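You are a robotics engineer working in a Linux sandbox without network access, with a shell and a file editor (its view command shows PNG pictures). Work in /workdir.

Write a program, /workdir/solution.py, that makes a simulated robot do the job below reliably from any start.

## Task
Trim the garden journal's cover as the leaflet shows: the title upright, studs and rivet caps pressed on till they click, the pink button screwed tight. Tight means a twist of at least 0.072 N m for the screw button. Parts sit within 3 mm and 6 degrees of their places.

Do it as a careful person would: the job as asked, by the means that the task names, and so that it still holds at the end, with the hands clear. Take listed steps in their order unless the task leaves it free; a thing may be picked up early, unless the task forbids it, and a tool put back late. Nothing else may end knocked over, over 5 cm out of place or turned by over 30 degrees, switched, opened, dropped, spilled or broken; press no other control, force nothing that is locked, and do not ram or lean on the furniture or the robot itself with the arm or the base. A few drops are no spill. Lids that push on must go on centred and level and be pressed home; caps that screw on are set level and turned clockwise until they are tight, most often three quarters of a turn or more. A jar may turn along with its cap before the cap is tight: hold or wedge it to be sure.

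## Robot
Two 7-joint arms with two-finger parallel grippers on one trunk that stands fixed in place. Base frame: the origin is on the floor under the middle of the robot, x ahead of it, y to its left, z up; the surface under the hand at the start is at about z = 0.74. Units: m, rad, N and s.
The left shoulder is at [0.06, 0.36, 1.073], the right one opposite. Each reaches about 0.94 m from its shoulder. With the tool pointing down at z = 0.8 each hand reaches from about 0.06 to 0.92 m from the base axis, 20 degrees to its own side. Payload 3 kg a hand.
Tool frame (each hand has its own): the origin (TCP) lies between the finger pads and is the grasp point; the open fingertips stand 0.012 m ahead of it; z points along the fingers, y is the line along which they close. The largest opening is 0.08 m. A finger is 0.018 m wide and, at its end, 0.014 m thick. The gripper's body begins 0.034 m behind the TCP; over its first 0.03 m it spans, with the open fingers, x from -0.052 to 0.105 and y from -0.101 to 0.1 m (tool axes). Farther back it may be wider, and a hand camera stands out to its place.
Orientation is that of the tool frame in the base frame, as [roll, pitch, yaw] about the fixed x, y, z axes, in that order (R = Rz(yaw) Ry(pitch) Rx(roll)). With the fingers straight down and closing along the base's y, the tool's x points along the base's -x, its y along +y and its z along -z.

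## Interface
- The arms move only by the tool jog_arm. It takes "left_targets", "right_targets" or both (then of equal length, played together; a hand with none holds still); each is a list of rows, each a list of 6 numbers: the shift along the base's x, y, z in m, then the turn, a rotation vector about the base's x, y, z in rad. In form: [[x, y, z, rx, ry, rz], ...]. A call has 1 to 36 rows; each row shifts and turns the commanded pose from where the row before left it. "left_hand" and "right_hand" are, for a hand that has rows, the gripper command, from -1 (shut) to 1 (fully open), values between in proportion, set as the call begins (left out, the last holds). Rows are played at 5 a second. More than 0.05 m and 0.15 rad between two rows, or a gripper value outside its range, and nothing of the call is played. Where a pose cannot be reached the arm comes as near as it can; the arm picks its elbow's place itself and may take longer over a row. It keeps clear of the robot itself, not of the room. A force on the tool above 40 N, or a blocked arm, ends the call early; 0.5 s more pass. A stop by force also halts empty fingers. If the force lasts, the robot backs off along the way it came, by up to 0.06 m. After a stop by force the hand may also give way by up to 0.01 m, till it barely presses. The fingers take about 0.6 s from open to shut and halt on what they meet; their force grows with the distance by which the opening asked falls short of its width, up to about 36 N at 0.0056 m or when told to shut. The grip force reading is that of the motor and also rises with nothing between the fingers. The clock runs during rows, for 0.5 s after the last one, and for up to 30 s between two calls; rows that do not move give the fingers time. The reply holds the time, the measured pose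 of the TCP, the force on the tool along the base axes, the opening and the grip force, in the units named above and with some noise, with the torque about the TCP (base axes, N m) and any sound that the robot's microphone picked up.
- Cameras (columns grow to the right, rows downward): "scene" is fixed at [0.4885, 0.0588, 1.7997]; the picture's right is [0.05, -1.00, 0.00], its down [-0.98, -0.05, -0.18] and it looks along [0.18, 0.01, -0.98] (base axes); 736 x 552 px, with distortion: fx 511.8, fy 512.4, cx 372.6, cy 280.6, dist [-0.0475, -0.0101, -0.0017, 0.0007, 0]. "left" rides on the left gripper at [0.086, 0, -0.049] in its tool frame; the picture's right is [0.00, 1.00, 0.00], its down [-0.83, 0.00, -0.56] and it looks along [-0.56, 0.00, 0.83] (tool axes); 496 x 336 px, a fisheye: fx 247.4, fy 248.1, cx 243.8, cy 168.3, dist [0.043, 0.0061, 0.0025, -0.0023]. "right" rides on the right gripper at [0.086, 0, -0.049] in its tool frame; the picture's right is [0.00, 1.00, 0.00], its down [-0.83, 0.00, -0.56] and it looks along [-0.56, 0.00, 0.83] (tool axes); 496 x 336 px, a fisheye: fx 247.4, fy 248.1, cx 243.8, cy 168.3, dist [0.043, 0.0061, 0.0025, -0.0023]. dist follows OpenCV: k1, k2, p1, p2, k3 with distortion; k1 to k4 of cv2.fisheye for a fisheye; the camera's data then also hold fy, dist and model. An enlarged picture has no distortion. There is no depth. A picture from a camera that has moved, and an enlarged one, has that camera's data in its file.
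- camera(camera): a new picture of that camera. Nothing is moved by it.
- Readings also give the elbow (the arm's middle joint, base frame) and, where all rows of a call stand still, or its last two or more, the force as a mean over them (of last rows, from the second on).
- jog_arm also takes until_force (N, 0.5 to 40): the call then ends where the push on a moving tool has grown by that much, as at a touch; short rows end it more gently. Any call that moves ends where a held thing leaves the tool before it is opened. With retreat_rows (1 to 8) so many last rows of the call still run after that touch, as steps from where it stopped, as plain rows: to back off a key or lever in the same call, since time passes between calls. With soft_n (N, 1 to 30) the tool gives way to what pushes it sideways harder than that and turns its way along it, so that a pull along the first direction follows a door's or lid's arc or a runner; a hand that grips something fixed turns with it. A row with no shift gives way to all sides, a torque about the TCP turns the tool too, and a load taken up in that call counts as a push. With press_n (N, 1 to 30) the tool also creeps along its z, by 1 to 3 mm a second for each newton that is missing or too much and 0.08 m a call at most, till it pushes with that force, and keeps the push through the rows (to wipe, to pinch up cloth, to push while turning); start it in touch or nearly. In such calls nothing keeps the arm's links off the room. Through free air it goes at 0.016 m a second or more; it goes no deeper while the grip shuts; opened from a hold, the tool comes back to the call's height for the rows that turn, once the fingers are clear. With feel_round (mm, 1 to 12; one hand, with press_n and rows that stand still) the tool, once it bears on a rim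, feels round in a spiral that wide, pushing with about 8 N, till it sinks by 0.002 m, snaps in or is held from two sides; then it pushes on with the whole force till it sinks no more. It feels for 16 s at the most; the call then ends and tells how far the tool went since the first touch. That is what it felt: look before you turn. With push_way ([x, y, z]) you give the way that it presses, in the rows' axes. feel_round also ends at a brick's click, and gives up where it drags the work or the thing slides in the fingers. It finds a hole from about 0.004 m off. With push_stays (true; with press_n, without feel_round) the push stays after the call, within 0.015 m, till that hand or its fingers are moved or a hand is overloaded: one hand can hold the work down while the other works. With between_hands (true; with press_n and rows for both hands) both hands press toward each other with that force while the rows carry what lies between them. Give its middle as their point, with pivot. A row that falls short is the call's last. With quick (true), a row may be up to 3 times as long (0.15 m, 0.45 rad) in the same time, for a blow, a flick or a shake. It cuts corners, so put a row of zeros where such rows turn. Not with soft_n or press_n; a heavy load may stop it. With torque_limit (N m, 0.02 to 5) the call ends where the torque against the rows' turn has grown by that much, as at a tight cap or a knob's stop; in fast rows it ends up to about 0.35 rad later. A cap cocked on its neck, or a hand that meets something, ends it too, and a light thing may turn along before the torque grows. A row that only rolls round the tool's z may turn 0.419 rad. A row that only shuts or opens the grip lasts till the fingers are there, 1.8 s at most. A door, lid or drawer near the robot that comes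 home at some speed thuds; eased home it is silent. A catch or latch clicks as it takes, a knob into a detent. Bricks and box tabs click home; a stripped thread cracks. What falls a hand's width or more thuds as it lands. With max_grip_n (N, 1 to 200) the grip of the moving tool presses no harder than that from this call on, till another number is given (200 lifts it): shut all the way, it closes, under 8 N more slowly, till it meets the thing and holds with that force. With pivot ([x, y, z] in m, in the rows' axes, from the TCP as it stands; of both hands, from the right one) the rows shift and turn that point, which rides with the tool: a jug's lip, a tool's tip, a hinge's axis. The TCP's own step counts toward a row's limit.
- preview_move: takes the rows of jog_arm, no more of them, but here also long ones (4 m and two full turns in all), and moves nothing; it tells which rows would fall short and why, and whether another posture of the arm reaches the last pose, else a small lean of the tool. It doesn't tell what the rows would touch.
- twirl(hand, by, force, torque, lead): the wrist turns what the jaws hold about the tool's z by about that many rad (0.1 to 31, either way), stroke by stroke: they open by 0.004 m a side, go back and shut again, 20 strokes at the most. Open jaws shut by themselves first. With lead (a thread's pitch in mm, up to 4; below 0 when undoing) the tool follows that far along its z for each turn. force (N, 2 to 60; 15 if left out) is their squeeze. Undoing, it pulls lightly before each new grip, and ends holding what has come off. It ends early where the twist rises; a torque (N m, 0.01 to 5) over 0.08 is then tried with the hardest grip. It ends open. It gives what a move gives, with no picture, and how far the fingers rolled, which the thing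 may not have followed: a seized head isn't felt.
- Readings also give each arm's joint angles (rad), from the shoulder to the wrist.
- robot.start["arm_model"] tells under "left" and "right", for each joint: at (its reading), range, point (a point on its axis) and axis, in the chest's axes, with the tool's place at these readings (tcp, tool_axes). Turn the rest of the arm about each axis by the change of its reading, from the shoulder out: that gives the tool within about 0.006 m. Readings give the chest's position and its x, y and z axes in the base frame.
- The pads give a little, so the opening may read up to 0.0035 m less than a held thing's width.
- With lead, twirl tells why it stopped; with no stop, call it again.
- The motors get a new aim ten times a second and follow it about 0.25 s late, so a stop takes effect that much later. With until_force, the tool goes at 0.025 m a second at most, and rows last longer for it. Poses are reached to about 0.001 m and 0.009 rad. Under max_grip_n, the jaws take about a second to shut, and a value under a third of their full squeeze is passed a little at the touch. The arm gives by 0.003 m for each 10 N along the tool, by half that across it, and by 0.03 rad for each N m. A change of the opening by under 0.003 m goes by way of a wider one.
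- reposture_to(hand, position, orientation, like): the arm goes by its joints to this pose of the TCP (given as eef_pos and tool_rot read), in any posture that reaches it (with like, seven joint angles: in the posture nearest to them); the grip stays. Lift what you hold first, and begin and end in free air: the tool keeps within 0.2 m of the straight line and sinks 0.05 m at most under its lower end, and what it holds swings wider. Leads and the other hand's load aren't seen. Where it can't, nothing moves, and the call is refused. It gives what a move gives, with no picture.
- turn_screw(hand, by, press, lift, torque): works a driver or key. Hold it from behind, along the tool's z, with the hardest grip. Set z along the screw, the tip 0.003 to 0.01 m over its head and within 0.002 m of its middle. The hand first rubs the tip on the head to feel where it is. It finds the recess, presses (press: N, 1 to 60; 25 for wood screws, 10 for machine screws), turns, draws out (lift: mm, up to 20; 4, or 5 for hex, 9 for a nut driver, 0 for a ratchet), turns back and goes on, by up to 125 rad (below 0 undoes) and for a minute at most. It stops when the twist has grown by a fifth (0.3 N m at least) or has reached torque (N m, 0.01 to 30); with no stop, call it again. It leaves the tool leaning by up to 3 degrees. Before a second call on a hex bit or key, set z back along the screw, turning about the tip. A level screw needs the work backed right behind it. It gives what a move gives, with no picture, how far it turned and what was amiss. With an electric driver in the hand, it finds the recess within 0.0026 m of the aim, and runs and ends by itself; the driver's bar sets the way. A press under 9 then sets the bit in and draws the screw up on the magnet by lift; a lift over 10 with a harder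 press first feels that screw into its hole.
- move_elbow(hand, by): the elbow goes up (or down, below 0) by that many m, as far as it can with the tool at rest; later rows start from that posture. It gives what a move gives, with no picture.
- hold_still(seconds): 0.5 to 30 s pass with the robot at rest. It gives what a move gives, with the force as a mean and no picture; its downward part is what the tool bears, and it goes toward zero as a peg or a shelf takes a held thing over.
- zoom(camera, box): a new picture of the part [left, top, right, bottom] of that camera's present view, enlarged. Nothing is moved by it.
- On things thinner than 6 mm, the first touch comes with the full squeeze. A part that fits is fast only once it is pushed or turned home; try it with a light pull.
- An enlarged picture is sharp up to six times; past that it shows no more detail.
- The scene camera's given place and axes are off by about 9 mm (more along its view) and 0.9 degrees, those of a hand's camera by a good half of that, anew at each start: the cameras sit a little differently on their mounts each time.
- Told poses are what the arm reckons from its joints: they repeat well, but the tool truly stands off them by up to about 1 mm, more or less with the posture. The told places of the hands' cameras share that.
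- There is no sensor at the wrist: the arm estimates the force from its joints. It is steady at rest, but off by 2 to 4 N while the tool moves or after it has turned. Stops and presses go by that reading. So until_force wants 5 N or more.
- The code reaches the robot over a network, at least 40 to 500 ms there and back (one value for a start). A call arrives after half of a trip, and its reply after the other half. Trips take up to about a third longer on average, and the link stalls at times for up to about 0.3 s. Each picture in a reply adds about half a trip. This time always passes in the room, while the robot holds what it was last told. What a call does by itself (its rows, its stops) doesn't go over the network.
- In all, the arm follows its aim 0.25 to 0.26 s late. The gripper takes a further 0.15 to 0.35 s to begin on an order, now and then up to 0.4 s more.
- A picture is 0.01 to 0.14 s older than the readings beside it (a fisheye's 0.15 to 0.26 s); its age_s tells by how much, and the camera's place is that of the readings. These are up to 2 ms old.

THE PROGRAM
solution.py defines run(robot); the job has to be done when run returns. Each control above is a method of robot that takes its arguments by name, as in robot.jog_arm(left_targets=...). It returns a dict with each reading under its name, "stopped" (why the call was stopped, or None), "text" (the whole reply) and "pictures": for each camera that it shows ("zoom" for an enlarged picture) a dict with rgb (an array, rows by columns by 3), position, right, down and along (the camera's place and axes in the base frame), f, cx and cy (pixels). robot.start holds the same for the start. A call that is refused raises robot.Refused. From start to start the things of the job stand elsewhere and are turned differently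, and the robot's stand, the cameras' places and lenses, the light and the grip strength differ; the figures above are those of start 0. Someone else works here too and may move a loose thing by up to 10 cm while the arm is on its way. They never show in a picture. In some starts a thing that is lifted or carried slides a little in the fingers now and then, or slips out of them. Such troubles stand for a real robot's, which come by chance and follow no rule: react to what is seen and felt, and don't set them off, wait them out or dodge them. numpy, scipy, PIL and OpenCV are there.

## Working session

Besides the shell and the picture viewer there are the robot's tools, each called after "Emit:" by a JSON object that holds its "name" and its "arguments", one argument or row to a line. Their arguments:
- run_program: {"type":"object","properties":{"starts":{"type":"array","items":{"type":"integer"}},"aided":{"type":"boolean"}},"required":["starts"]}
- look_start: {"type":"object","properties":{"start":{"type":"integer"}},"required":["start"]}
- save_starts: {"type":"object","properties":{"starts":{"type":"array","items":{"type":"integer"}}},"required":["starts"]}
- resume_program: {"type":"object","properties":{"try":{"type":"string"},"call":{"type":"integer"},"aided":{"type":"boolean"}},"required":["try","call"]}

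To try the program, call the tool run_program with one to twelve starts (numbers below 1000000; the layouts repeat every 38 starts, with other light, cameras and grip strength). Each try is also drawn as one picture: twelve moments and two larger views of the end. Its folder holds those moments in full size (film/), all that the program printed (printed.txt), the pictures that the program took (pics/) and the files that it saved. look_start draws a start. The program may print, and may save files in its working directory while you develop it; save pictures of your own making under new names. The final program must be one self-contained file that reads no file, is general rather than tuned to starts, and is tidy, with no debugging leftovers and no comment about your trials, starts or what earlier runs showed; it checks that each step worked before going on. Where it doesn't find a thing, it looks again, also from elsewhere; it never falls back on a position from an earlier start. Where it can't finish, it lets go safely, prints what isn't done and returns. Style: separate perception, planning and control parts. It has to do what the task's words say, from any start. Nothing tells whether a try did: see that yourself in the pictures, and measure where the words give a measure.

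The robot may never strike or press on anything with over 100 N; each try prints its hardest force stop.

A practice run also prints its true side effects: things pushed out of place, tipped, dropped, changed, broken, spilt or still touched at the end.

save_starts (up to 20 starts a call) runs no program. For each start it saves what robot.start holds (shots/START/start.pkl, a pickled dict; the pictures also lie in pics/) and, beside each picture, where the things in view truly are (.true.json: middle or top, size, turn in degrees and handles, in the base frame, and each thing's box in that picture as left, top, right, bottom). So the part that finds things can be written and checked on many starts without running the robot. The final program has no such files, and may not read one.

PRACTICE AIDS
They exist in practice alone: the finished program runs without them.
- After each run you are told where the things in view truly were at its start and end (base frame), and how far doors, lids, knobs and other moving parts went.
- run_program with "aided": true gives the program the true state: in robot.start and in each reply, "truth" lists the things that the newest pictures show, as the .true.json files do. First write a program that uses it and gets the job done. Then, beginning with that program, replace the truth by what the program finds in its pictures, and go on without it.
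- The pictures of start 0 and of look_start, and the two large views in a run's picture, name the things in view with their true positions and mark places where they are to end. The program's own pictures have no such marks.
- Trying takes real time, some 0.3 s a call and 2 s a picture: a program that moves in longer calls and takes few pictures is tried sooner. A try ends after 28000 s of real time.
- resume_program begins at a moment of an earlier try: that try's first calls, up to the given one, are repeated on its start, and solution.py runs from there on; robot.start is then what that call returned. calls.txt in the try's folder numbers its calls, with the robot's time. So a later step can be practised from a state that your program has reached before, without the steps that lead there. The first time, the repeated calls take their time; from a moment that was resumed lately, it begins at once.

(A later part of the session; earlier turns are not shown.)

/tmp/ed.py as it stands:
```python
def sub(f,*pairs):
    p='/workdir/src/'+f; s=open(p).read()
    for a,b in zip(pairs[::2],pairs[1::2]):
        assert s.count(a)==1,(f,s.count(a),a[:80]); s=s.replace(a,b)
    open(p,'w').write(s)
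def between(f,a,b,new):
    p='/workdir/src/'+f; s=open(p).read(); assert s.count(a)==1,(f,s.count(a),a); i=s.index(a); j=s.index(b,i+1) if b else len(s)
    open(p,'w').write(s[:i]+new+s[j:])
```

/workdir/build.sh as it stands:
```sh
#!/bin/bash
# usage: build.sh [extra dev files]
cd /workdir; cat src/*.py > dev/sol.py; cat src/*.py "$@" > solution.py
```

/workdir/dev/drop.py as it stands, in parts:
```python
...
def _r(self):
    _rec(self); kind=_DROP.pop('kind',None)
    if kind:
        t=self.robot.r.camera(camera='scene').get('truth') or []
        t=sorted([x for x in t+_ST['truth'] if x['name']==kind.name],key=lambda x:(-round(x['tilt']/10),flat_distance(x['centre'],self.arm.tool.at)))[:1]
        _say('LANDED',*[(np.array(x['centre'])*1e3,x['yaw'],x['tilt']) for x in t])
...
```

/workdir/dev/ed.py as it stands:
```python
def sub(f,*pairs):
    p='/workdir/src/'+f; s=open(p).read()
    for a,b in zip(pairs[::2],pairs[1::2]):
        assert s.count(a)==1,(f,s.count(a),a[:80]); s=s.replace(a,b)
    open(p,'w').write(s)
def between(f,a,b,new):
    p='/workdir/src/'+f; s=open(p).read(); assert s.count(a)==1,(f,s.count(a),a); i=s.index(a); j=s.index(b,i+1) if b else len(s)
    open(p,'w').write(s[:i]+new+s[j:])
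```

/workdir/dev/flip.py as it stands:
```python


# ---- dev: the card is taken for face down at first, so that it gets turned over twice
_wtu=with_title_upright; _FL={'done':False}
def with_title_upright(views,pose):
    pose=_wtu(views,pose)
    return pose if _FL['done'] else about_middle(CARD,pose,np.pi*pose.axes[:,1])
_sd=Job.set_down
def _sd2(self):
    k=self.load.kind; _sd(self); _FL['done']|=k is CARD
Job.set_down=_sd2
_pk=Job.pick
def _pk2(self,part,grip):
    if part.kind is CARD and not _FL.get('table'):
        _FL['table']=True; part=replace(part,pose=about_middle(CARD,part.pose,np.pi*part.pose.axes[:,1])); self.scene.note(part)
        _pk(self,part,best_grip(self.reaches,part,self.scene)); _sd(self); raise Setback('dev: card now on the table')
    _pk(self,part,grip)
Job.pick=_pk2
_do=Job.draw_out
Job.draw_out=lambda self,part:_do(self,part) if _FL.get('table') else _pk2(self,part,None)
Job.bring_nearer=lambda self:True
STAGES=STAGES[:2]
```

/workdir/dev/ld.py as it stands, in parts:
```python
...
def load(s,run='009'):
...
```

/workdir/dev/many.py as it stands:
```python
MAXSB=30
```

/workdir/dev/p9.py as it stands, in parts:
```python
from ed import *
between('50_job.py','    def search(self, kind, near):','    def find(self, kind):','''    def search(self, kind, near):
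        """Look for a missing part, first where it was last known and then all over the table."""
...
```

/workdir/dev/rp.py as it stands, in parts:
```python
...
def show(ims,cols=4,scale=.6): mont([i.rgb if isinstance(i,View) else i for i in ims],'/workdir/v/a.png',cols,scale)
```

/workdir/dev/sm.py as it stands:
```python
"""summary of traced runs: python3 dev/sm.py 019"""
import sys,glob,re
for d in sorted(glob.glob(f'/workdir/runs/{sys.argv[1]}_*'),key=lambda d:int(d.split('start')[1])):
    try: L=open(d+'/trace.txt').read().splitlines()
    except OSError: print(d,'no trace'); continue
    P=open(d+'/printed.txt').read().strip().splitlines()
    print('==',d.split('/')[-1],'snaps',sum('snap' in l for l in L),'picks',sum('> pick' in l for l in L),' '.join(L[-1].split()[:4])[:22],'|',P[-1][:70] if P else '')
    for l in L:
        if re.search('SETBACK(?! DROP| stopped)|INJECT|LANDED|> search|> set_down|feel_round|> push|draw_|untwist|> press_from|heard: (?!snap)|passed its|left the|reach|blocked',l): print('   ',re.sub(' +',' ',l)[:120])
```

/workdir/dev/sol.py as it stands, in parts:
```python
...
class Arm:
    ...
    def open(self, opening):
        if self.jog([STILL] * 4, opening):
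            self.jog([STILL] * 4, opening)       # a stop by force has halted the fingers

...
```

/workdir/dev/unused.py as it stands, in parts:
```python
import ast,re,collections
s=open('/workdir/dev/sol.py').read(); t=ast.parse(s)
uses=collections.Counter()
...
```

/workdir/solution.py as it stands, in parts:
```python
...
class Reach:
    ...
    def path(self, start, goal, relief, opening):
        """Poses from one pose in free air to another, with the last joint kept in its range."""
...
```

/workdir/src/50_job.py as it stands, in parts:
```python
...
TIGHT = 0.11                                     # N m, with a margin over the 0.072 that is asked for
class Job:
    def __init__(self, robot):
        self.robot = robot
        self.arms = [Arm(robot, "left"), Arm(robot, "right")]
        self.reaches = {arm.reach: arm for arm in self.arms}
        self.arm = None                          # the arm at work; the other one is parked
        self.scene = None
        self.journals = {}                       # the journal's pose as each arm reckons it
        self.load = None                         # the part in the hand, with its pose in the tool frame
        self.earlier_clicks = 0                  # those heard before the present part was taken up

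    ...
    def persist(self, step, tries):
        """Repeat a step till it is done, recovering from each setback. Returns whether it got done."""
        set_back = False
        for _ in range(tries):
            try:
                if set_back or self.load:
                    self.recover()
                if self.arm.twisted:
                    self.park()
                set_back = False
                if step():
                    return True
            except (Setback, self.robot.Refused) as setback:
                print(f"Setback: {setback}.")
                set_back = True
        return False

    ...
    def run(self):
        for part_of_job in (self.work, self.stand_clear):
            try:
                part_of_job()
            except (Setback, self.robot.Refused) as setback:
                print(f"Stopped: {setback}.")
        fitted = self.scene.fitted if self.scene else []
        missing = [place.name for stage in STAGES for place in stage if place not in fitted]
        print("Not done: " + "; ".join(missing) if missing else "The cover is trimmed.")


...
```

View /workdir/v/a.png

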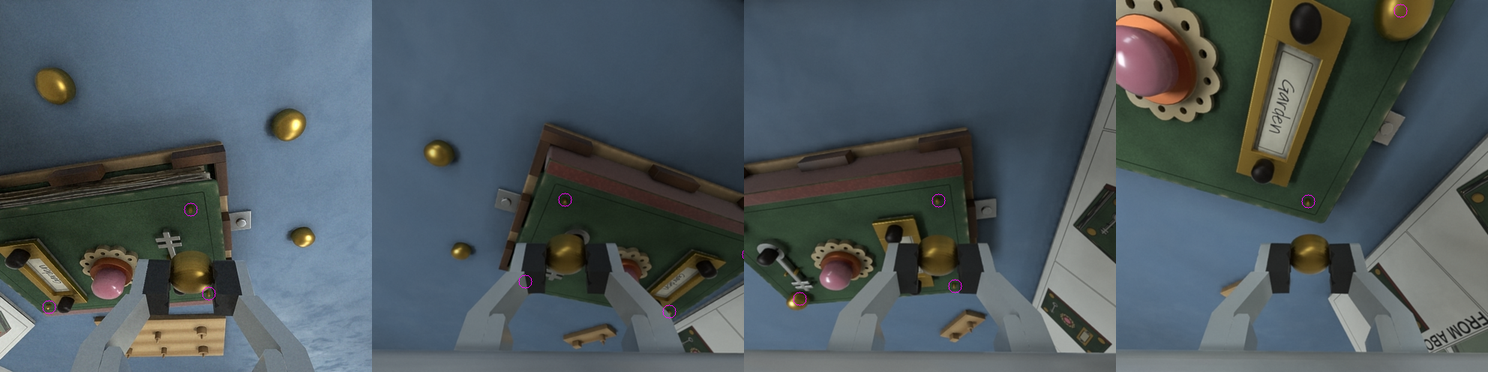

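```bash
cd /workdir; f(){ echo "== $1"; awk -v a=$2 -v b=$3 '$1>=a && $1<=b' runs/032_start$1/trace.txt | grep -vE "> use|changed by" | sed 's/  */ /g' | cut -c1-130; }; f 93 224 246; f 94 311 326; f 115 339 354; f 117 141 163; f 89 203 222; f 115 139 160
```

```text
== 93
225 463 feel_to [left 0.7658 0.005] -> 0.0007159 @[636.2 233.6 765.1] F[-1.0, -1.5, -2.0] 
227 466 feel_to [left 0.779 0.004] -> 0.0004 @[635.9 233.3 779.4] F[-0.9, 0.6, -1.1] 
229 470 SETBACK the part did not come up with the fingers
231 473 feel_to [left 0.8393 0.005] -> 0.0009603 @[635.6 233.4 840.3] F[-0.4, 0.5, -0.4] 
232 473 > search [copper bezel]
234 476 > examine [<bezel P[635.7 233. 754.3] y-0.1 t0.0 s0.67> -0.2129]
239 482 measure -> <bezel P[636. 233. 757.7] y-0.6 t0.7 s0.95> 
239 482 > examine [<bezel P[636.1 233. 757.7] y0.0 t0.0 s0.95> -0.5236]
244 490 measure -> <bezel P[636.3 232.9 757.2] y0.4 t0.5 s0.95> 
244 490 > pick [<grip c0.9 P[636.3 232.9 765.7] y150.0 t180.0 o48>]
== 94
313 820 feel_to [right 0.7547 0.005] -> 7.952e-05 @[ 745.8 -216.2 754.6] F[0.1, 1.2, -2.4] 
316 826 SETBACK the part did not come up with the fingers
318 828 feel_to [right 0.8391 0.005] -> 0.0003654 @[ 746.3 -216.4 838.7] F[0.0, 0.0, 0.2] 
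319 828 > examine [<stud P[ 769.6 -300.4 741.1] y0.0 t0.0 s0.79> 0.8733]
324 835 measure -> <stud P[ 769.7 -300.5 740.3] y-0.9 t1.6 s0.71> 
324 835 > pick [<grip c0.3 P[ 769.5 -300.5 754.6] y-130.0 t180.0 o34>]
== 115
341 868 feel_to [left 0.7536 0.005] -> 0.0007989 @[ 566.1 -123.4 754.4] F[0.5, 0.7, -0.1] 
344 875 SETBACK the part did not come up with the fingers
346 878 feel_to [left 0.8384 0.005] -> 0.0003641 @[ 565.9 -122.9 838. ] F[0.1, 0.2, -0.1] 
347 878 > examine [<stud P[ 481.4 -111.3 740.4] y-0.1 t0.0 s0.65> -1.573]
352 885 measure -> <stud P[ 480.5 -112.8 739.4] y-1.3 t2.7 s0.78> 
352 885 > pick [<grip c0.3 P[ 480.4 -112.5 753.7] y90.0 t180.0 o34>]
== 117
142 420 feel_to [left 0.7485] -> 0.0036 @[461.3 161. 752.1] F[-0.4, -0.6, 0.0] 
144 424 feel_to [left 0.7663 0.004] -> 0.0003 @[460.9 160.8 766. ] F[-0.5, 0.0, -2.2] 
146 429 SETBACK the part did not come up with the fingers
148 432 feel_to [left 0.8384 0.005] -> 0.0004539 @[460.2 161.1 838.9] F[-0.2, 0.7, -0.5] 
149 432 > search [label frame]
151 436 > examine [<frame P[460.2 160.3 740.4] y98.6 t0.0 s0.55> -0.4623]
156 445 measure -> <frame P[460.7 160.3 739.3] y98.3 t0.6 s0.78> 
156 445 > examine [<frame P[460.7 160.3 739.3] y98.3 t0.0 s0.78> -1.427]
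161 456 measure -> <frame P[460.6 160.6 739.7] y98.6 t0.2 s0.75> 
161 456 > pick [<grip c4.8 P[457.9 178.4 752.2] y98.6 t180.0 o46>]
== 89
203 458 ! stopped in row 14 (left hand): the held thing left the tool; the commanded pose is now the measured one
203 458 SETBACK stopped in row 14 (left hand): the held thing left the tool; the commanded pose is now the measured one
205 460 feel_to [left 0.8383 0.005] -> 0.0003094 @[680.7 145.7 838.6] F[-0.5, -0.8, 0.1] 
206 460 > search [lace rosette]
208 464 > examine [<rosette P[738.2 264.1 740.3] y-3.9 t0.0 s0.62> -0.3378]
213 471 measure -> <rosette P[738.6 263.8 740.5] y-3.5 t0.1 s0.98> 
213 471 > examine [<rosette P[738.6 263.8 740.5] y-3.5 t0.0 s0.98> -1.632]
218 480 measure -> <rosette P[739. 263.9 740.2] y-3.6 t0.2 s0.98> 
218 480 > pick [<grip c2.5 P[739. 263.9 752.7] y86.4 t180.0 o68>]
222 490 feel_to [left 0.7527 0.005] -> 0.00018 @[738.4 263. 752.9] F[1.1, 1.5, 1.1] 
== 115
139 314 ! stopped in row 13 (left hand): the held thing left the tool; the commanded pose is now the measured one
139 314 SETBACK stopped in row 13 (left hand): the held thing left the tool; the commanded pose is now the measured one
141 317 feel_to [left 0.8381 0.005] -> 0.0002614 @[740.4 181.1 837.8] F[0.0, 0.3, 0.1] 
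142 317 > search [rivet cap]
144 321 > examine [<cap P[703.2 147. 786.1] y0.2 t0.0 s0.66> -0.2589]
149 328 measure -> <cap P[704. 145.5 781.3] y-0.3 t3.7 s0.85> 
149 328 > examine [<cap P[704.3 145.2 781.2] y0.0 t0.0 s0.85> -0.1745]
154 339 measure -> <cap P[703.7 145.3 780.5] y-0.8 t9.5 s0.94> 
154 339 > pick [<grip c0.1 P[704.4 145.8 794.7] y170.0 t180.0 o26>]
158 351 feel_to [left 0.7947 0.005] -> 0.0001584 @[704.1 146. 794.9] F[0.1, 1.2, 1.6] 
160 355 feel_to [left 0.809 0.004] -> 0.0001 @[704. 146.2 808.9] F[1.6, 0.2, -2.9] 
160 355 > line_up [rivet cap (label, spine side) <grip c0.0 P[740.3 180.9 803.6] y119.9 t179.6 o22>]
```

```bash
cd /workdir; grep -c snap runs/032_start116/calls.txt; sed -n '335,337p' runs/032_start116/calls.txt | cut -c1-400; grep twirl runs/032_start116/calls.txt | cut -c1-300; grep -E "twirl|rolled" runs/032_start116/trace.txt | cut -c1-200; du -sh runs; df -h . | tail -1
```

```text
0
335 829.4 s jog_arm
336 831.1 s jog_arm
337 832.9 s jog_arm
281 609.2 s twirl
283 661.3 s twirl
285 713.3 s twirl
289 728.9 s twirl
290 740.7 s twirl
281   609       ! fingers rolled: 12.566
281   609   twirl [right 12.57 0.11]  -> False @[679.4  95.8 807.4] F[-1.5, 0.1, 0.0] 
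283   661       ! fingers rolled: 12.566
283   661   twirl [right 12.57 0.11]  -> False @[679.4  96.1 806.9] F[-0.4, 0.0, 2.6] 
285   713       ! fingers rolled: 12.566
285   713   twirl [right 12.57 0.11]  -> False @[679.1  95.  808. ] F[-0.8, 0.0, 0.6] 
289   729       ! fingers rolled: 0.035
289   729   twirl [right 12.57 0.11]  -> True @[679.9  95.6 809.1] F[-0.9, 1.0, 1.5] 
290   741       ! fingers rolled: 0.035
290   741   twirl [right 1 0.11]  -> True @[679.9  95.7 809.1] F[-1.3, 0.8, 1.1] 
8.3G	runs
/dev/vda        252G  9.7G   72G  12% /
```

```bash
cd /workdir/dev; cat > /tmp/e.py <<'EOF'
import sys; sys.path.insert(0,'/workdir/dev')
from ed import *
sub('50_job.py','''        self.robot = robot
        self.arms''','''        self.mishaps = (Setback, robot.Refused, ValueError, cv2.error)      # the last two: a fit that breaks down
        self.arms''',
'''            except (Setback, self.robot.Refused) as setback:
                print(f"Setback''','''            except self.mishaps as setback:
                print(f"Setback''',
'''            except (Setback, self.robot.Refused) as setback:
                print(f"Stopped''','''            except self.mishaps as setback:
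                print(f"Stopped''',
'''        print("Not done: " + "; ".join(missing) if missing else "The cover is trimmed.")
''','''        if missing:
            print("Not done: " + "; ".join(missing))
        else:
            print(f"The cover is trimmed: {self.clicks} caps and studs clicked, and the button took {TIGHT} N m.")
''')
EOF
python3 /tmp/e.py; cd /workdir; sed -i 's/t=self.robot.r.camera/t=self.arm.robot.r.camera/' dev/drop.py; grep -n "self.robot" src/50_job.py dev/flip.py; ./build.sh; python3 dev/unused.py; awk 'length>120' solution.py; python3 -c "import solution"; tail -22 solution.py
```

```text
        for stage in STAGES:
            if not self.persist(partial(self.fit_next, stage), TRIES_PER_PART * len(stage)):
                return
            if stage[0].kind in SNAP_ONS:
                self.persist(self.press_again, 2)

    def run(self):
        for part_of_job in (self.work, self.stand_clear):
            try:
                part_of_job()
            except self.mishaps as setback:
                print(f"Stopped: {setback}.")
        fitted = self.scene.fitted if self.scene else []
        missing = [place.name for stage in STAGES for place in stage if place not in fitted]
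        if missing:
            print("Not done: " + "; ".join(missing))
        else:
            print(f"The cover is trimmed: {self.clicks} caps and studs clicked, and the button took {TIGHT} N m.")


def run(robot):
    Job(robot).run()
```

Emit:
{"name": "run_program", "arguments": {
  "starts": [20,21,22,23,24,25]
}}

```text
start 20: the program ran to its end; ended at 931 s after 379 calls; force stops 0; side effects: none; picture: runs/033_start20/film.png
truly, at the start (base frame, m): title card middle [0.677, 0.306, 0.758], turned -83.0 degrees; label frame middle [0.612, 0.298, 0.759], turned -83.0 degrees; lace rosette middle [0.536, 0.323, 0.759], turned -83.0 degrees; copper bezel middle [0.547, 0.241, 0.76], turned -83.0 degrees; key charm middle [0.817, -0.081, 0.759], turned -94.0 degrees; corner stud middle [0.747, -0.072, 0.746], turned -133.0 degrees; corner stud middle [0.837, -0.233, 0.746], turned -178.0 degrees; corner stud middle [0.766, -0.23, 0.746], turned 121.0 degrees; corner stud middle [0.616, -0.241, 0.746], turned -47.0 degrees; rivet cap middle [0.797, 0.235, 0.745], turned -130.0 degrees; rivet cap middle [0.408, -0.161, 0.745], turned 72.0 degrees; rivet cap middle [0.519, -0.044, 0.745], turned -91.0 degrees; screw button middle [0.698, -0.112, 0.748], turned -19.0 degrees; peg board middle [0.605, 0.297, 0.751], turned -83.0 degrees; charm rest middle [0.817, -0.08, 0.751], turned -94.0 degrees; garden journal middle [0.69, 0.1, 0.774], turned -90.0 degrees
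truly, at the end (base frame, m): title card middle [0.74, 0.095, 0.783], turned -90.0 degrees; label frame middle [0.739, 0.095, 0.787], turned -90.0 degrees; lace rosette middle [0.681, 0.096, 0.784], turned -60.0 degrees; copper bezel middle [0.68, 0.096, 0.789], turned -92.0 degrees; key charm middle [0.627, 0.094, 0.784], turned -91.0 degrees; corner stud middle [0.775, 0.15, 0.788], turned 166.0 degrees; corner stud middle [0.607, 0.15, 0.788], turned -108.0 degrees; corner stud middle [0.774, 0.042, 0.788], turned 71.0 degrees; corner stud middle [0.606, 0.042, 0.788], turned -27.0 degrees; rivet cap middle [0.74, 0.131, 0.795], turned -140.0 degrees; rivet cap middle [0.628, 0.12, 0.792], turned 82.0 degrees; rivet cap middle [0.739, 0.061, 0.795], turned -95.0 degrees; screw button middle [0.68, 0.096, 0.8], turned -24.0 degrees; peg board middle [0.605, 0.297, 0.751], turned -83.0 degrees
Setback: the part does not lie in the fingers as it should.
The cover is trimmed: 7 caps and studs clicked, and the button took 0.11 N m.

start 21: the program ran to its end; ended at 857 s after 377 calls; force stops 0; side effects: none; picture: runs/033_start21/film.png
truly, at the start (base frame, m): title card middle [0.654, 0.201, 0.758], turned -105.0 degrees; label frame middle [0.592, 0.218, 0.759], turned -105.0 degrees; lace rosette middle [0.531, 0.271, 0.759], turned -105.0 degrees; copper bezel middle [0.51, 0.19, 0.76], turned -105.0 degrees; key charm middle [0.825, -0.244, 0.759], turned -67.0 degrees; corner stud middle [0.652, -0.336, 0.746], turned 73.0 degrees; corner stud middle [0.566, -0.18, 0.746], turned -78.0 degrees; corner stud middle [0.512, -0.182, 0.746], turned 165.0 degrees; corner stud middle [0.725, -0.211, 0.746], turned -127.0 degrees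; rivet cap middle [0.579, -0.247, 0.745], turned 39.0 degrees; rivet cap middle [0.81, -0.333, 0.745], turned 86.0 degrees; rivet cap middle [0.806, -0.126, 0.745], turned -13.0 degrees; screw button middle [0.513, -0.27, 0.748], turned 5.0 degrees; peg board middle [0.584, 0.22, 0.751], turned -105.0 degrees; garden journal middle [0.69, 0.0, 0.774], turned -90.0 degrees; charm rest middle [0.825, -0.244, 0.751], turned -67.0 degrees
truly, at the end (base frame, m): title card middle [0.739, -0.003, 0.783], turned -90.0 degrees; label frame middle [0.739, -0.003, 0.787], turned -90.0 degrees; lace rosette middle [0.681, -0.004, 0.784], turned -90.0 degrees; copper bezel middle [0.681, -0.004, 0.789], turned -116.0 degrees; key charm middle [0.627, -0.006, 0.784], turned -90.0 degrees; corner stud middle [0.607, -0.058, 0.788], turned 93.0 degrees; corner stud middle [0.774, 0.05, 0.788], turned -89.0 degrees; corner stud middle [0.606, 0.05, 0.788], turned 175.0 degrees; corner stud middle [0.775, -0.058, 0.788], turned -88.0 degrees; rivet cap middle [0.627, 0.02, 0.792], turned 59.0 degrees; rivet cap middle [0.74, -0.039, 0.795], turned 139.0 degrees; rivet cap middle [0.739, 0.031, 0.795], turned 66.0 degrees; screw button middle [0.681, -0.004, 0.8], turned 0.0 degrees
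Setback: the part did not come up with the fingers.
The cover is trimmed: 7 caps and studs clicked, and the button took 0.11 N m.

start 22: the program ran to its end; ended at 998 s after 376 calls; force stops 0; side effects: none; picture: runs/033_start22/film.png
truly, at the start (base frame, m): title card middle [0.725, 0.325, 0.758], turned -58.0 degrees; label frame middle [0.67, 0.29, 0.759], turned -58.0 degrees; lace rosette middle [0.59, 0.281, 0.759], turned -58.0 degrees; copper bezel middle [0.635, 0.211, 0.76], turned -58.0 degrees; key charm middle [0.736, -0.254, 0.759], turned -95.0 degrees; corner stud middle [0.601, -0.142, 0.746], turned 132.0 degrees; corner stud middle [0.536, -0.249, 0.746], turned 145.0 degrees; corner stud middle [0.846, -0.276, 0.746], turned -1.0 degrees; corner stud middle [0.671, -0.321, 0.746], turned 78.0 degrees; rivet cap middle [0.539, 0.061, 0.745], turned 159.0 degrees; rivet cap middle [0.811, -0.16, 0.745], turned 120.0 degrees; rivet cap middle [0.718, -0.142, 0.745], turned -55.0 degrees; screw button middle [0.517, -0.331, 0.748], turned 136.0 degrees; peg board middle [0.663, 0.286, 0.751], turned -58.0 degrees; garden journal middle [0.69, 0.0, 0.774], turned -90.0 degrees; charm rest middle [0.736, -0.254, 0.751], turned -95.0 degrees
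truly, at the end (base frame, m): title card middle [0.738, -0.004, 0.783], turned -90.0 degrees; label frame middle [0.739, -0.004, 0.787], turned -90.0 degrees; lace rosette middle [0.679, -0.003, 0.784], turned -30.0 degrees; copper bezel middle [0.68, -0.004, 0.789], turned -79.0 degrees; key charm middle [0.626, -0.006, 0.784], turned -90.0 degrees; corner stud middle [0.773, 0.05, 0.788], turned 121.0 degrees; corner stud middle [0.605, 0.05, 0.788], turned 166.0 degrees; corner stud middle [0.773, -0.058, 0.788], turned 89.0 degrees; corner stud middle [0.605, -0.058, 0.788], turned 98.0 degrees; rivet cap middle [0.738, 0.031, 0.795], turned 138.0 degrees; rivet cap middle [0.738, -0.039, 0.795], turned 130.0 degrees; rivet cap middle [0.626, 0.02, 0.792], turned -35.0 degrees; screw button middle [0.679, -0.004, 0.8], turned 143.0 degrees
Setback: the part did not come up with the fingers.
The cover is trimmed: 7 caps and studs clicked, and the button took 0.11 N m.

start 23: the program ran to its end; ended at 970 s after 362 calls; force stops 0; side effects: none; picture: runs/033_start23/film.png
truly, at the start (base frame, m): title card middle [0.67, 0.335, 0.758], turned -106.0 degrees; label frame middle [0.608, 0.353, 0.759], turned -106.0 degrees; lace rosette middle [0.549, 0.407, 0.759], turned -106.0 degrees; copper bezel middle [0.525, 0.327, 0.76], turned -106.0 degrees; key charm middle [0.692, -0.14, 0.759], turned -98.0 degrees; corner stud middle [0.481, 0.177, 0.746], turned -56.0 degrees; corner stud middle [0.439, -0.044, 0.746], turned 67.0 degrees; corner stud middle [0.748, -0.101, 0.746], turned -59.0 degrees; corner stud middle [0.811, -0.129, 0.746], turned 101.0 degrees; rivet cap middle [0.578, -0.16, 0.745], turned 75.0 degrees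; rivet cap middle [0.511, 0.018, 0.745], turned -179.0 degrees; rivet cap middle [0.557, -0.265, 0.745], turned 95.0 degrees; screw button middle [0.747, -0.051, 0.748], turned -165.0 degrees; peg board middle [0.601, 0.355, 0.751], turned -106.0 degrees; garden journal middle [0.69, 0.1, 0.774], turned -90.0 degrees; charm rest middle [0.692, -0.14, 0.751], turned -98.0 degrees
truly, at the end (base frame, m): title card middle [0.739, 0.096, 0.783], turned -90.0 degrees; label frame middle [0.739, 0.096, 0.787], turned -90.0 degrees; lace rosette middle [0.68, 0.097, 0.784], turned -90.0 degrees; copper bezel middle [0.68, 0.097, 0.789], turned -127.0 degrees; key charm middle [0.627, 0.095, 0.784], turned -90.0 degrees; corner stud middle [0.774, 0.042, 0.788], turned -57.0 degrees; corner stud middle [0.774, 0.15, 0.788], turned 58.0 degrees; corner stud middle [0.606, 0.15, 0.788], turned -28.0 degrees; corner stud middle [0.606, 0.042, 0.788], turned 171.0 degrees; rivet cap middle [0.739, 0.061, 0.795], turned 96.0 degrees; rivet cap middle [0.739, 0.131, 0.795], turned -160.0 degrees; rivet cap middle [0.627, 0.12, 0.792], turned 124.0 degrees; screw button middle [0.68, 0.096, 0.8], turned -163.0 degrees; peg board middle [0.601, 0.355, 0.751], turned -106.0 degrees
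Setback: the part did not come up with the fingers.
The cover is trimmed: 7 caps and studs clicked, and the button took 0.11 N m.

start 24: the program ran to its end; ended at 880 s after 347 calls; force stops 0; side effects: none; picture: runs/033_start24/film.png
truly, at the start (base frame, m): title card middle [0.699, 0.318, 0.758], turned -120.0 degrees; label frame middle [0.643, 0.351, 0.759], turned -120.0 degrees; lace rosette middle [0.598, 0.417, 0.759], turned -120.0 degrees; copper bezel middle [0.557, 0.346, 0.76], turned -120.0 degrees; key charm middle [0.73, -0.137, 0.759], turned -76.0 degrees; corner stud middle [0.791, -0.288, 0.746], turned 125.0 degrees; corner stud middle [0.568, -0.239, 0.746], turned 20.0 degrees; corner stud middle [0.83, -0.076, 0.746], turned 136.0 degrees; corner stud middle [0.638, -0.076, 0.746], turned 51.0 degrees; rivet cap middle [0.834, -0.257, 0.745], turned 64.0 degrees; rivet cap middle [0.777, -0.032, 0.745], turned 72.0 degrees; rivet cap middle [0.582, -0.193, 0.745], turned -19.0 degrees; screw button middle [0.647, -0.264, 0.748], turned -27.0 degrees; peg board middle [0.637, 0.355, 0.751], turned -120.0 degrees; garden journal middle [0.69, 0.1, 0.774], turned -90.0 degrees; charm rest middle [0.73, -0.137, 0.751], turned -76.0 degrees
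truly, at the end (base frame, m): title card middle [0.739, 0.096, 0.783], turned -90.0 degrees; label frame middle [0.74, 0.095, 0.787], turned -90.0 degrees; lace rosette middle [0.681, 0.096, 0.784], turned -120.0 degrees; copper bezel middle [0.68, 0.096, 0.789], turned -140.0 degrees; key charm middle [0.627, 0.094, 0.784], turned -90.0 degrees; corner stud middle [0.607, 0.042, 0.788], turned 155.0 degrees; corner stud middle [0.607, 0.15, 0.788], turned 51.0 degrees; corner stud middle [0.775, 0.041, 0.788], turned 137.0 degrees; corner stud middle [0.775, 0.149, 0.788], turned 31.0 degrees; rivet cap middle [0.628, 0.12, 0.792], turned 104.0 degrees; rivet cap middle [0.74, 0.13, 0.795], turned 45.0 degrees; rivet cap middle [0.74, 0.06, 0.795], turned 0.0 degrees; screw button middle [0.681, 0.095, 0.8], turned -39.0 degrees; peg board middle [0.637, 0.355, 0.751], turned -120.0 degrees
The cover is trimmed: 7 caps and studs clicked, and the button took 0.11 N m.

start 25: the program ran to its end; ended at 1038 s after 374 calls; force stops 0; side effects: none; picture: runs/033_start25/film.png
truly, at the start (base frame, m): title card middle [0.678, 0.296, 0.758], turned -98.0 degrees; label frame middle [0.614, 0.306, 0.759], turned -98.0 degrees; lace rosette middle [0.548, 0.351, 0.759], turned -98.0 degrees; copper bezel middle [0.536, 0.269, 0.76], turned -98.0 degrees; key charm middle [0.809, -0.208, 0.759], turned -74.0 degrees; corner stud middle [0.76, -0.092, 0.746], turned -57.0 degrees; corner stud middle [0.622, -0.091, 0.746], turned -10.0 degrees; corner stud middle [0.54, -0.018, 0.746], turned 65.0 degrees; corner stud middle [0.661, -0.251, 0.746], turned -90.0 degrees; rivet cap middle [0.545, 0.099, 0.745], turned -130.0 degrees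; rivet cap middle [0.821, -0.123, 0.745], turned -118.0 degrees; rivet cap middle [0.498, 0.093, 0.745], turned 168.0 degrees; screw button middle [0.562, -0.106, 0.748], turned 109.0 degrees; peg board middle [0.606, 0.307, 0.751], turned -98.0 degrees; garden journal middle [0.69, 0.05, 0.774], turned -90.0 degrees; charm rest middle [0.809, -0.207, 0.751], turned -74.0 degrees
truly, at the end (base frame, m): title card middle [0.738, 0.046, 0.783], turned -90.0 degrees; label frame middle [0.738, 0.046, 0.787], turned -90.0 degrees; lace rosette middle [0.68, 0.046, 0.784], turned -120.0 degrees; copper bezel middle [0.68, 0.046, 0.789], turned -115.0 degrees; key charm middle [0.626, 0.045, 0.784], turned -90.0 degrees; corner stud middle [0.606, 0.101, 0.788], turned -35.0 degrees; corner stud middle [0.774, 0.1, 0.788], turned -29.0 degrees; corner stud middle [0.774, -0.008, 0.788], turned 35.0 degrees; corner stud middle [0.606, -0.007, 0.788], turned -70.0 degrees; rivet cap middle [0.739, 0.081, 0.795], turned -171.0 degrees; rivet cap middle [0.739, 0.011, 0.795], turned -75.0 degrees; rivet cap middle [0.627, 0.071, 0.792], turned 179.0 degrees; screw button middle [0.68, 0.047, 0.8], turned 101.0 degrees; peg board middle [0.606, 0.307, 0.751], turned -98.0 degrees
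Setback: stopped in row 13 (left hand): the held thing left the tool; the commanded pose is now the measured one.
The cover is trimmed: 7 caps and studs clicked, and the button took 0.11 N m.
```

```bash
cd /workdir; cp solution.py /workdir/good_033.py; ls runs/033_start20/pics | wc -l; ls runs/033_start20/pics | head -8; cat runs/033_start20/pics/$(ls runs/033_start20/pics | grep json | sed -n 30p) | cut -c1-600; ./build.sh dev/trace.py dev/many.py
```

```text
208
000_left.json
000_left.png
000_right.json
000_right.png
000_scene.json
000_scene.png
004_zoom.json
004_zoom.png
{"position": [0.7392, 0.183, 0.8875], "right": [1.0, -0.0001, -0.0033], "down": [0.0018, -0.8245, 0.5659], "along": [-0.0028, -0.5659, -0.8245], "f": 265.9, "cx": 249.5, "cy": 248.4, "age_s": 0.198}
```

Emit:
{"name": "run_program", "arguments": {
  "starts": [20,21,22,23],
  "aided": true
}}

```text
start 20: the program ran to its end; ended at 934 s after 386 calls; force stops 0; side effects: none; picture: runs/034_start20/film.png
truly, at the start (base frame, m): title card middle [0.677, 0.306, 0.758], turned -83.0 degrees; label frame middle [0.612, 0.298, 0.759], turned -83.0 degrees; lace rosette middle [0.536, 0.323, 0.759], turned -83.0 degrees; copper bezel middle [0.547, 0.241, 0.76], turned -83.0 degrees; key charm middle [0.817, -0.081, 0.759], turned -94.0 degrees; corner stud middle [0.747, -0.072, 0.746], turned -133.0 degrees; corner stud middle [0.837, -0.233, 0.746], turned -178.0 degrees; corner stud middle [0.766, -0.23, 0.746], turned 121.0 degrees; corner stud middle [0.616, -0.241, 0.746], turned -47.0 degrees; rivet cap middle [0.797, 0.235, 0.745], turned -130.0 degrees; rivet cap middle [0.408, -0.161, 0.745], turned 72.0 degrees; rivet cap middle [0.519, -0.044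, 0.745], turned -91.0 degrees; screw button middle [0.698, -0.112, 0.748], turned -19.0 degrees; peg board middle [0.605, 0.297, 0.751], turned -83.0 degrees; charm rest middle [0.817, -0.08, 0.751], turned -94.0 degrees; garden journal middle [0.69, 0.1, 0.774], turned -90.0 degrees
truly, at the end (base frame, m): title card middle [0.739, 0.097, 0.783], turned -90.0 degrees; label frame middle [0.739, 0.096, 0.787], turned -90.0 degrees; lace rosette middle [0.682, 0.096, 0.784], turned -60.0 degrees; copper bezel middle [0.681, 0.096, 0.789], turned -138.0 degrees; key charm middle [0.627, 0.094, 0.784], turned -90.0 degrees; corner stud middle [0.775, 0.15, 0.788], turned 168.0 degrees; corner stud middle [0.607, 0.15, 0.788], turned -109.0 degrees; corner stud middle [0.775, 0.042, 0.788], turned 71.0 degrees; corner stud middle [0.607, 0.042, 0.788], turned -26.0 degrees; rivet cap middle [0.74, 0.131, 0.795], turned -139.0 degrees; rivet cap middle [0.628, 0.12, 0.792], turned 81.0 degrees; rivet cap middle [0.74, 0.061, 0.795], turned -71.0 degrees; screw button middle [0.681, 0.096, 0.8], turned -2.0 degrees; peg board middle [0.605, 0.297, 0.751], turned -83.0 degrees
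Setback: stopped in row 7 (left hand): the held thing left the tool; the commanded pose is now the measured one.
The cover is trimmed: 7 caps and studs clicked, and the button took 0.11 N m.

start 21: the program ran to its end; ended at 846 s after 358 calls; force stops 0; side effects: none; picture: runs/034_start21/film.png
truly, at the start (base frame, m): title card middle [0.654, 0.201, 0.758], turned -105.0 degrees; label frame middle [0.592, 0.218, 0.759], turned -105.0 degrees; lace rosette middle [0.531, 0.271, 0.759], turned -105.0 degrees; copper bezel middle [0.51, 0.19, 0.76], turned -105.0 degrees; key charm middle [0.825, -0.244, 0.759], turned -67.0 degrees; corner stud middle [0.652, -0.336, 0.746], turned 73.0 degrees; corner stud middle [0.566, -0.18, 0.746], turned -78.0 degrees; corner stud middle [0.512, -0.182, 0.746], turned 165.0 degrees; corner stud middle [0.725, -0.211, 0.746], turned -127.0 degrees; rivet cap middle [0.579, -0.247, 0.745], turned 39.0 degrees; rivet cap middle [0.81, -0.333, 0.745], turned 86.0 degrees; rivet cap middle [0.806, -0.126, 0.745], turned -13.0 degrees; screw button middle [0.513, -0.27, 0.748], turned 5.0 degrees; peg board middle [0.584, 0.22, 0.751], turned -105.0 degrees; garden journal middle [0.69, 0.0, 0.774], turned -90.0 degrees; charm rest middle [0.825, -0.244, 0.751], turned -67.0 degrees
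truly, at the end (base frame, m): title card middle [0.739, -0.004, 0.783], turned -90.0 degrees; label frame middle [0.74, -0.004, 0.787], turned -90.0 degrees; lace rosette middle [0.681, -0.004, 0.784], turned -90.0 degrees; copper bezel middle [0.681, -0.005, 0.789], turned -106.0 degrees; key charm middle [0.628, -0.007, 0.784], turned -90.0 degrees; corner stud middle [0.607, -0.059, 0.788], turned 92.0 degrees; corner stud middle [0.775, 0.05, 0.788], turned -88.0 degrees; corner stud middle [0.607, 0.049, 0.788], turned 177.0 degrees; corner stud middle [0.775, -0.058, 0.788], turned -87.0 degrees; rivet cap middle [0.628, 0.02, 0.792], turned 59.0 degrees; rivet cap middle [0.74, -0.039, 0.795], turned 105.0 degrees; rivet cap middle [0.74, 0.031, 0.795], turned 66.0 degrees; screw button middle [0.681, -0.004, 0.8], turned 18.0 degrees
The cover is trimmed: 7 caps and studs clicked, and the button took 0.11 N m.

start 22: the program ran to its end; ended at 950 s after 350 calls; force stops 0; side effects: none; picture: runs/034_start22/film.png
truly, at the start (base frame, m): title card middle [0.725, 0.325, 0.758], turned -58.0 degrees; label frame middle [0.67, 0.29, 0.759], turned -58.0 degrees; lace rosette middle [0.59, 0.281, 0.759], turned -58.0 degrees; copper bezel middle [0.635, 0.211, 0.76], turned -58.0 degrees; key charm middle [0.736, -0.254, 0.759], turned -95.0 degrees; corner stud middle [0.601, -0.142, 0.746], turned 132.0 degrees; corner stud middle [0.536, -0.249, 0.746], turned 145.0 degrees; corner stud middle [0.846, -0.276, 0.746], turned -1.0 degrees; corner stud middle [0.671, -0.321, 0.746], turned 78.0 degrees; rivet cap middle [0.539, 0.061, 0.745], turned 159.0 degrees; rivet cap middle [0.811, -0.16, 0.745], turned 120.0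 degrees; rivet cap middle [0.718, -0.142, 0.745], turned -55.0 degrees; screw button middle [0.517, -0.331, 0.748], turned 136.0 degrees; peg board middle [0.663, 0.286, 0.751], turned -58.0 degrees; garden journal middle [0.69, 0.0, 0.774], turned -90.0 degrees; charm rest middle [0.736, -0.254, 0.751], turned -95.0 degrees
truly, at the end (base frame, m): title card middle [0.739, -0.004, 0.783], turned -91.0 degrees; label frame middle [0.739, -0.004, 0.787], turned -91.0 degrees; lace rosette middle [0.68, -0.003, 0.784], turned -31.0 degrees; copper bezel middle [0.68, -0.003, 0.789], turned -69.0 degrees; key charm middle [0.627, -0.005, 0.784], turned -90.0 degrees; corner stud middle [0.775, 0.05, 0.788], turned 122.0 degrees; corner stud middle [0.607, 0.051, 0.788], turned 166.0 degrees; corner stud middle [0.774, -0.058, 0.788], turned 88.0 degrees; corner stud middle [0.606, -0.057, 0.788], turned 98.0 degrees; rivet cap middle [0.74, 0.032, 0.795], turned 138.0 degrees; rivet cap middle [0.739, -0.038, 0.795], turned 130.0 degrees; rivet cap middle [0.628, 0.021, 0.792], turned -33.0 degrees; screw button middle [0.681, -0.003, 0.8], turned 139.0 degrees
The cover is trimmed: 7 caps and studs clicked, and the button took 0.11 N m.

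start 23: the program ran to its end; ended at 923 s after 342 calls; force stops 0; side effects: none; picture: runs/034_start23/film.png
truly, at the start (base frame, m): title card middle [0.67, 0.335, 0.758], turned -106.0 degrees; label frame middle [0.608, 0.353, 0.759], turned -106.0 degrees; lace rosette middle [0.549, 0.407, 0.759], turned -106.0 degrees; copper bezel middle [0.525, 0.327, 0.76], turned -106.0 degrees; key charm middle [0.692, -0.14, 0.759], turned -98.0 degrees; corner stud middle [0.481, 0.177, 0.746], turned -56.0 degrees; corner stud middle [0.439, -0.044, 0.746], turned 67.0 degrees; corner stud middle [0.748, -0.101, 0.746], turned -59.0 degrees; corner stud middle [0.811, -0.129, 0.746], turned 101.0 degrees; rivet cap middle [0.578, -0.16, 0.745], turned 75.0 degrees; rivet cap middle [0.511, 0.018, 0.745], turned -179.0 degrees; rivet cap middle [0.557, -0.265, 0.745], turned 95.0 degrees; screw button middle [0.747, -0.051, 0.748], turned -165.0 degrees; peg board middle [0.601, 0.355, 0.751], turned -106.0 degrees; garden journal middle [0.69, 0.1, 0.774], turned -90.0 degrees; charm rest middle [0.692, -0.14, 0.751], turned -98.0 degrees
truly, at the end (base frame, m): title card middle [0.74, 0.096, 0.783], turned -90.0 degrees; label frame middle [0.74, 0.095, 0.787], turned -90.0 degrees; lace rosette middle [0.681, 0.095, 0.784], turned -90.0 degrees; copper bezel middle [0.681, 0.095, 0.789], turned -128.0 degrees; key charm middle [0.628, 0.094, 0.784], turned -91.0 degrees; corner stud middle [0.775, 0.042, 0.788], turned -57.0 degrees; corner stud middle [0.775, 0.15, 0.788], turned 57.0 degrees; corner stud middle [0.607, 0.15, 0.788], turned -28.0 degrees; corner stud middle [0.607, 0.042, 0.788], turned 172.0 degrees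; rivet cap middle [0.74, 0.061, 0.795], turned 96.0 degrees; rivet cap middle [0.74, 0.131, 0.795], turned -161.0 degrees; rivet cap middle [0.628, 0.12, 0.792], turned 123.0 degrees; screw button middle [0.681, 0.096, 0.8], turned -164.0 degrees; peg board middle [0.601, 0.355, 0.751], turned -106.0 degrees
The cover is trimmed: 7 caps and studs clicked, and the button took 0.11 N m.
```

```bash
cd /workdir/dev; cat > seq.py <<'EOF'
"""call pattern of a plain run: W wide zoom, z close zoom, digits = number of moves"""
import sys,json,glob
def seq(name):
    d=f'/workdir/runs/{name}'; out=[]
    pics=sorted(glob.glob(d+'/pics/*_zoom.json'))
    calls=[l.split() for l in open(d+'/calls.txt')]; i=0
    for c in calls:
        if c[-1]=='zoom':
            j=json.load(open(pics[i])) if i<len(pics) else None; out.append((int(c[0]),'?' if j is None else 'W' if j['f']<280 else 'z',pics[i][:-4]+'png' if j else None)); i+=1
        else: out.append((int(c[0]),'.' if c[-1]=='jog_arm' else c[-1][0].upper(),None))
    return out
if __name__=='__main__':
    import re
    for name in sys.argv[1:]:
        s=''.join(x[1] for x in seq(name)); print(name,re.sub(r'\.{4,}',lambda m:f" {m.start()+1}+{len(m.group())}",s))
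EOF
python3 seq.py 033_start20 033_start21 033_start22 033_start23; ls ../runs/033_start20/pics | tail -2
```

```text
033_start20 ..W.W.W.z.z.z.z.z..W.W.W.z.z.z.z.z..Wz.z 41+6W.z 50+5z.z.Wz.z 63+7W.z 73+6z.z..Wz.z 88+6W.z..W 100+7Wz.z 111+6W.z 120+7z.z..Wz.z 136+7W...z...z 152+7Wz.z 163+8W..z 175+9Wz.z 188+6W..z 198+7Wz.z 209+6W.z 218+4z.z.Wz.z 230+8W.z 241+4z.z..Wz.z 254+6W.z...z 267+8T...T.T..TT...z.z.Wz.z 297+7W.z 307+7Wz.z 318+8W.z 329+7Wz.z 340+7W..z 351+7Wz.z 362+7W..z 373+7
033_start21 ..W.W.W.z.z.z.z.z..W.W.W.z.z.z.z.z..Wz.z 41+6W.z 50+5z.z.Wz.z 63+6W.z 72+5z.z..Wz.z 86+7W...z 98+7z.z.Wz.z 113+9W.Wz.z 128+6W...z.z 141+6Wz.z 151+6W.z.z...z...z 170+6Wz.z 180+8W..z 192+7Wz.z 203+6W.z 212+4z.z.Wz.z 224+6W..z 234+7z.z..Wz.z 250+7W...z...z 266+4z 271+7T...T.TT...z.z.Wz.z 297+6W...z 308+6Wz.z 318+6W.z 327+7Wz.z 338+7W.z 348+8Wz.z 360+8W..z 372+6
033_start22 ..W.W.W.z.z.z.z.z..W.W.W.z.z.z.z.z..Wz.z 41+7W.z 51+4z.z.Wz.z 63+6W...z 74+7z.z..Wz.z 90+6W.z 99+7z.z.Wz.z 114+6W..z 124+8Wz.z 136+7W.z 146+7Wz.z 157+6W...z.z 170+6Wz.z 180+6W...z 191+7z.z.Wz.z 206+8W..z 218+5z.z.R.Wz.z 233+9W.Wz.z 248+7W.z...z 262+10T...T.T...TT...z.z.Wz.z 295+6W...z 306+6Wz.z 316+6W...z 327+9Wz.z 340+6W.z 349+7Wz.z 360+7W.z.z 372+5
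033_start23 ..W.W.W.z.z.z.z.z..W.W.W.z.z.z.z.z..Wz.z 41+6W..z 51+5z.z.Wz.z 64+7W...z 76+5z.z..Wz.z 90+6W...z 101+5z.z.Wz.z 114+6W.z.z 125+7Wz.z 136+8W.z 147+8Wz.z 159+6W.z 168+7Wz.z 179+6W.z 188+6z.z.Wz.z 202+6W.z 211+5z.z..Wz.z 225+9W..Wz.z 241+6W..z..z 254+8T.T..T..TT...z.z..Wz.z 284+6W..z 294+7Wz.z 305+6W..z 315+7Wz.z 326+7W.z 336+8Wz.z 348+6W.z 357+6
418_zoom.json
418_zoom.png
```

```bash
cd /workdir/dev; cat > w1.py <<'EOF'
from seq import seq
from rp import *
ims=[]
for name,a,b in (('033_start20',86,100),('033_start21',111,126),('033_start22',231,246),('033_start23',223,239)):
    s=[x for x in seq(name) if a<=x[0]<=b and x[2]][:4]; print([x[0] for x in s])
    ims+=[cv2.imread(x[2])[...,::-1].copy() for x in s]
show(ims,4,.55)
EOF
python3 w1.py
```

```text
[87, 94, 96, 99]
[112, 122, 124, 125]
[232, 242, 244, 245]
[224, 234, 237, 238]
```

View /workdir/v/a.png

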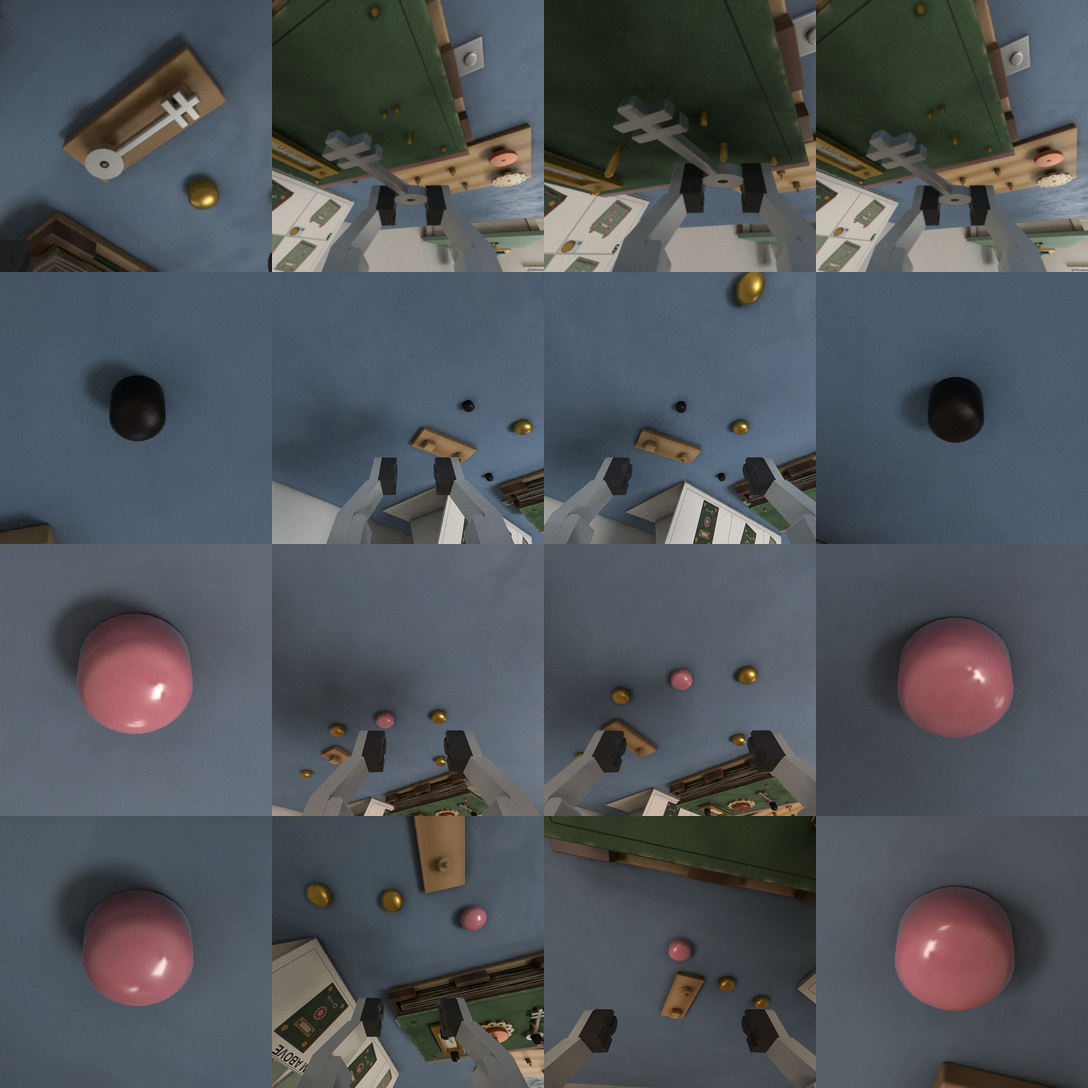

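```bash
cd /workdir/dev; cat replay.py; grep -n -B3 -A3 "line_up \[key" ../runs/034_start20/trace.txt | sed 's/  */ /g' | cut -c1-150; python3 sm.py 034 | head -8
```

```text
"""replay a traced run through the current code up to call n: R=replay('020_start12',336); R.job"""
from rp import *
class Done(BaseException): pass
class Rep(Run):
    def __init__(s,name,upto):
        s.dir=glob.glob(f'/workdir/runs/{name}')[0]; s.L=pickle.load(open(s.dir+'/log.pkl','rb')); s.start=s.L[0][2]; s.n=0; s.Refused=KeyError; s.upto=upto
        s.job=Job(s); s.arms={a.side:a for a in s.job.arms}
        try: s.job.work()
        except Done: pass
        s.scene=s.job.scene
    def __getattr__(s,name):
        def call(**k):
            if s.n>=s.upto: raise Done
            s.n+=1; assert s.L[s.n][0]==name,(s.n,name); return s.reply(s.n)
        return call
36- 94 208 > use [right]
37- 99 218 feel_to [right 0.765 0.005] -> 0.0001658 @[817.7 -55.8 764.8] F[1.5, 2.2, 1.4] 
38-101 222 feel_to [right 0.7788 0.004] -> 0.0002 @[817.7 -56.1 778.6] F[0.1, -0.4, -1.4] 
39:101 222 > line_up [key charm (key) <grip c1.6 P[626.6 119.2 797.4] y-90.4 t165.4 o31>]
40-103 225 journal P[680. 95.6 782.4] y-0.1 t0.0 4
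41-106 228 measure_in_hand -> P[ 1.9 -0.1 7.6] y-0.4 t165.8 ERR [-0.5 -0.2 -0.3] yaw 0.1 tilt 0/0
42-110 235 feel_to [right 0.7975] -> 6.105e-06 @[626.4 119.3 797.5] F[-0.5, 0.9, 0.0] 
== 034_start20 snaps 7 picks 14 386 934 cpu 111.468640 | The cover is trimmed: 7 caps and studs clicked, and the button took 0.
    220 445 ! stopped in row 7 (left hand): the held thing left the tool; the commanded pose is now the measured one
    220 445 SETBACK stopped in row 7 (left hand): the held thing left the tool; the commanded pose is now the measured one
    223 448 > search [copper bezel]
== 034_start21 snaps 7 picks 13 358 846 cpu 100.356866 | The cover is trimmed: 7 caps and studs clicked, and the button took 0.
    330 788 press [right 10] {'feel_round': 3} -> stopped in row 8 (right hand): it sank and bears again, or is held from tw
== 034_start22 snaps 7 picks 13 350 950 cpu 88.2925555 | The cover is trimmed: 7 caps and studs clicked, and the button took 0.
    225 504 untwist [left] -> None @[ 380.2 529.9 1024.2] F[0.5, -0.4, 0.8] 
```

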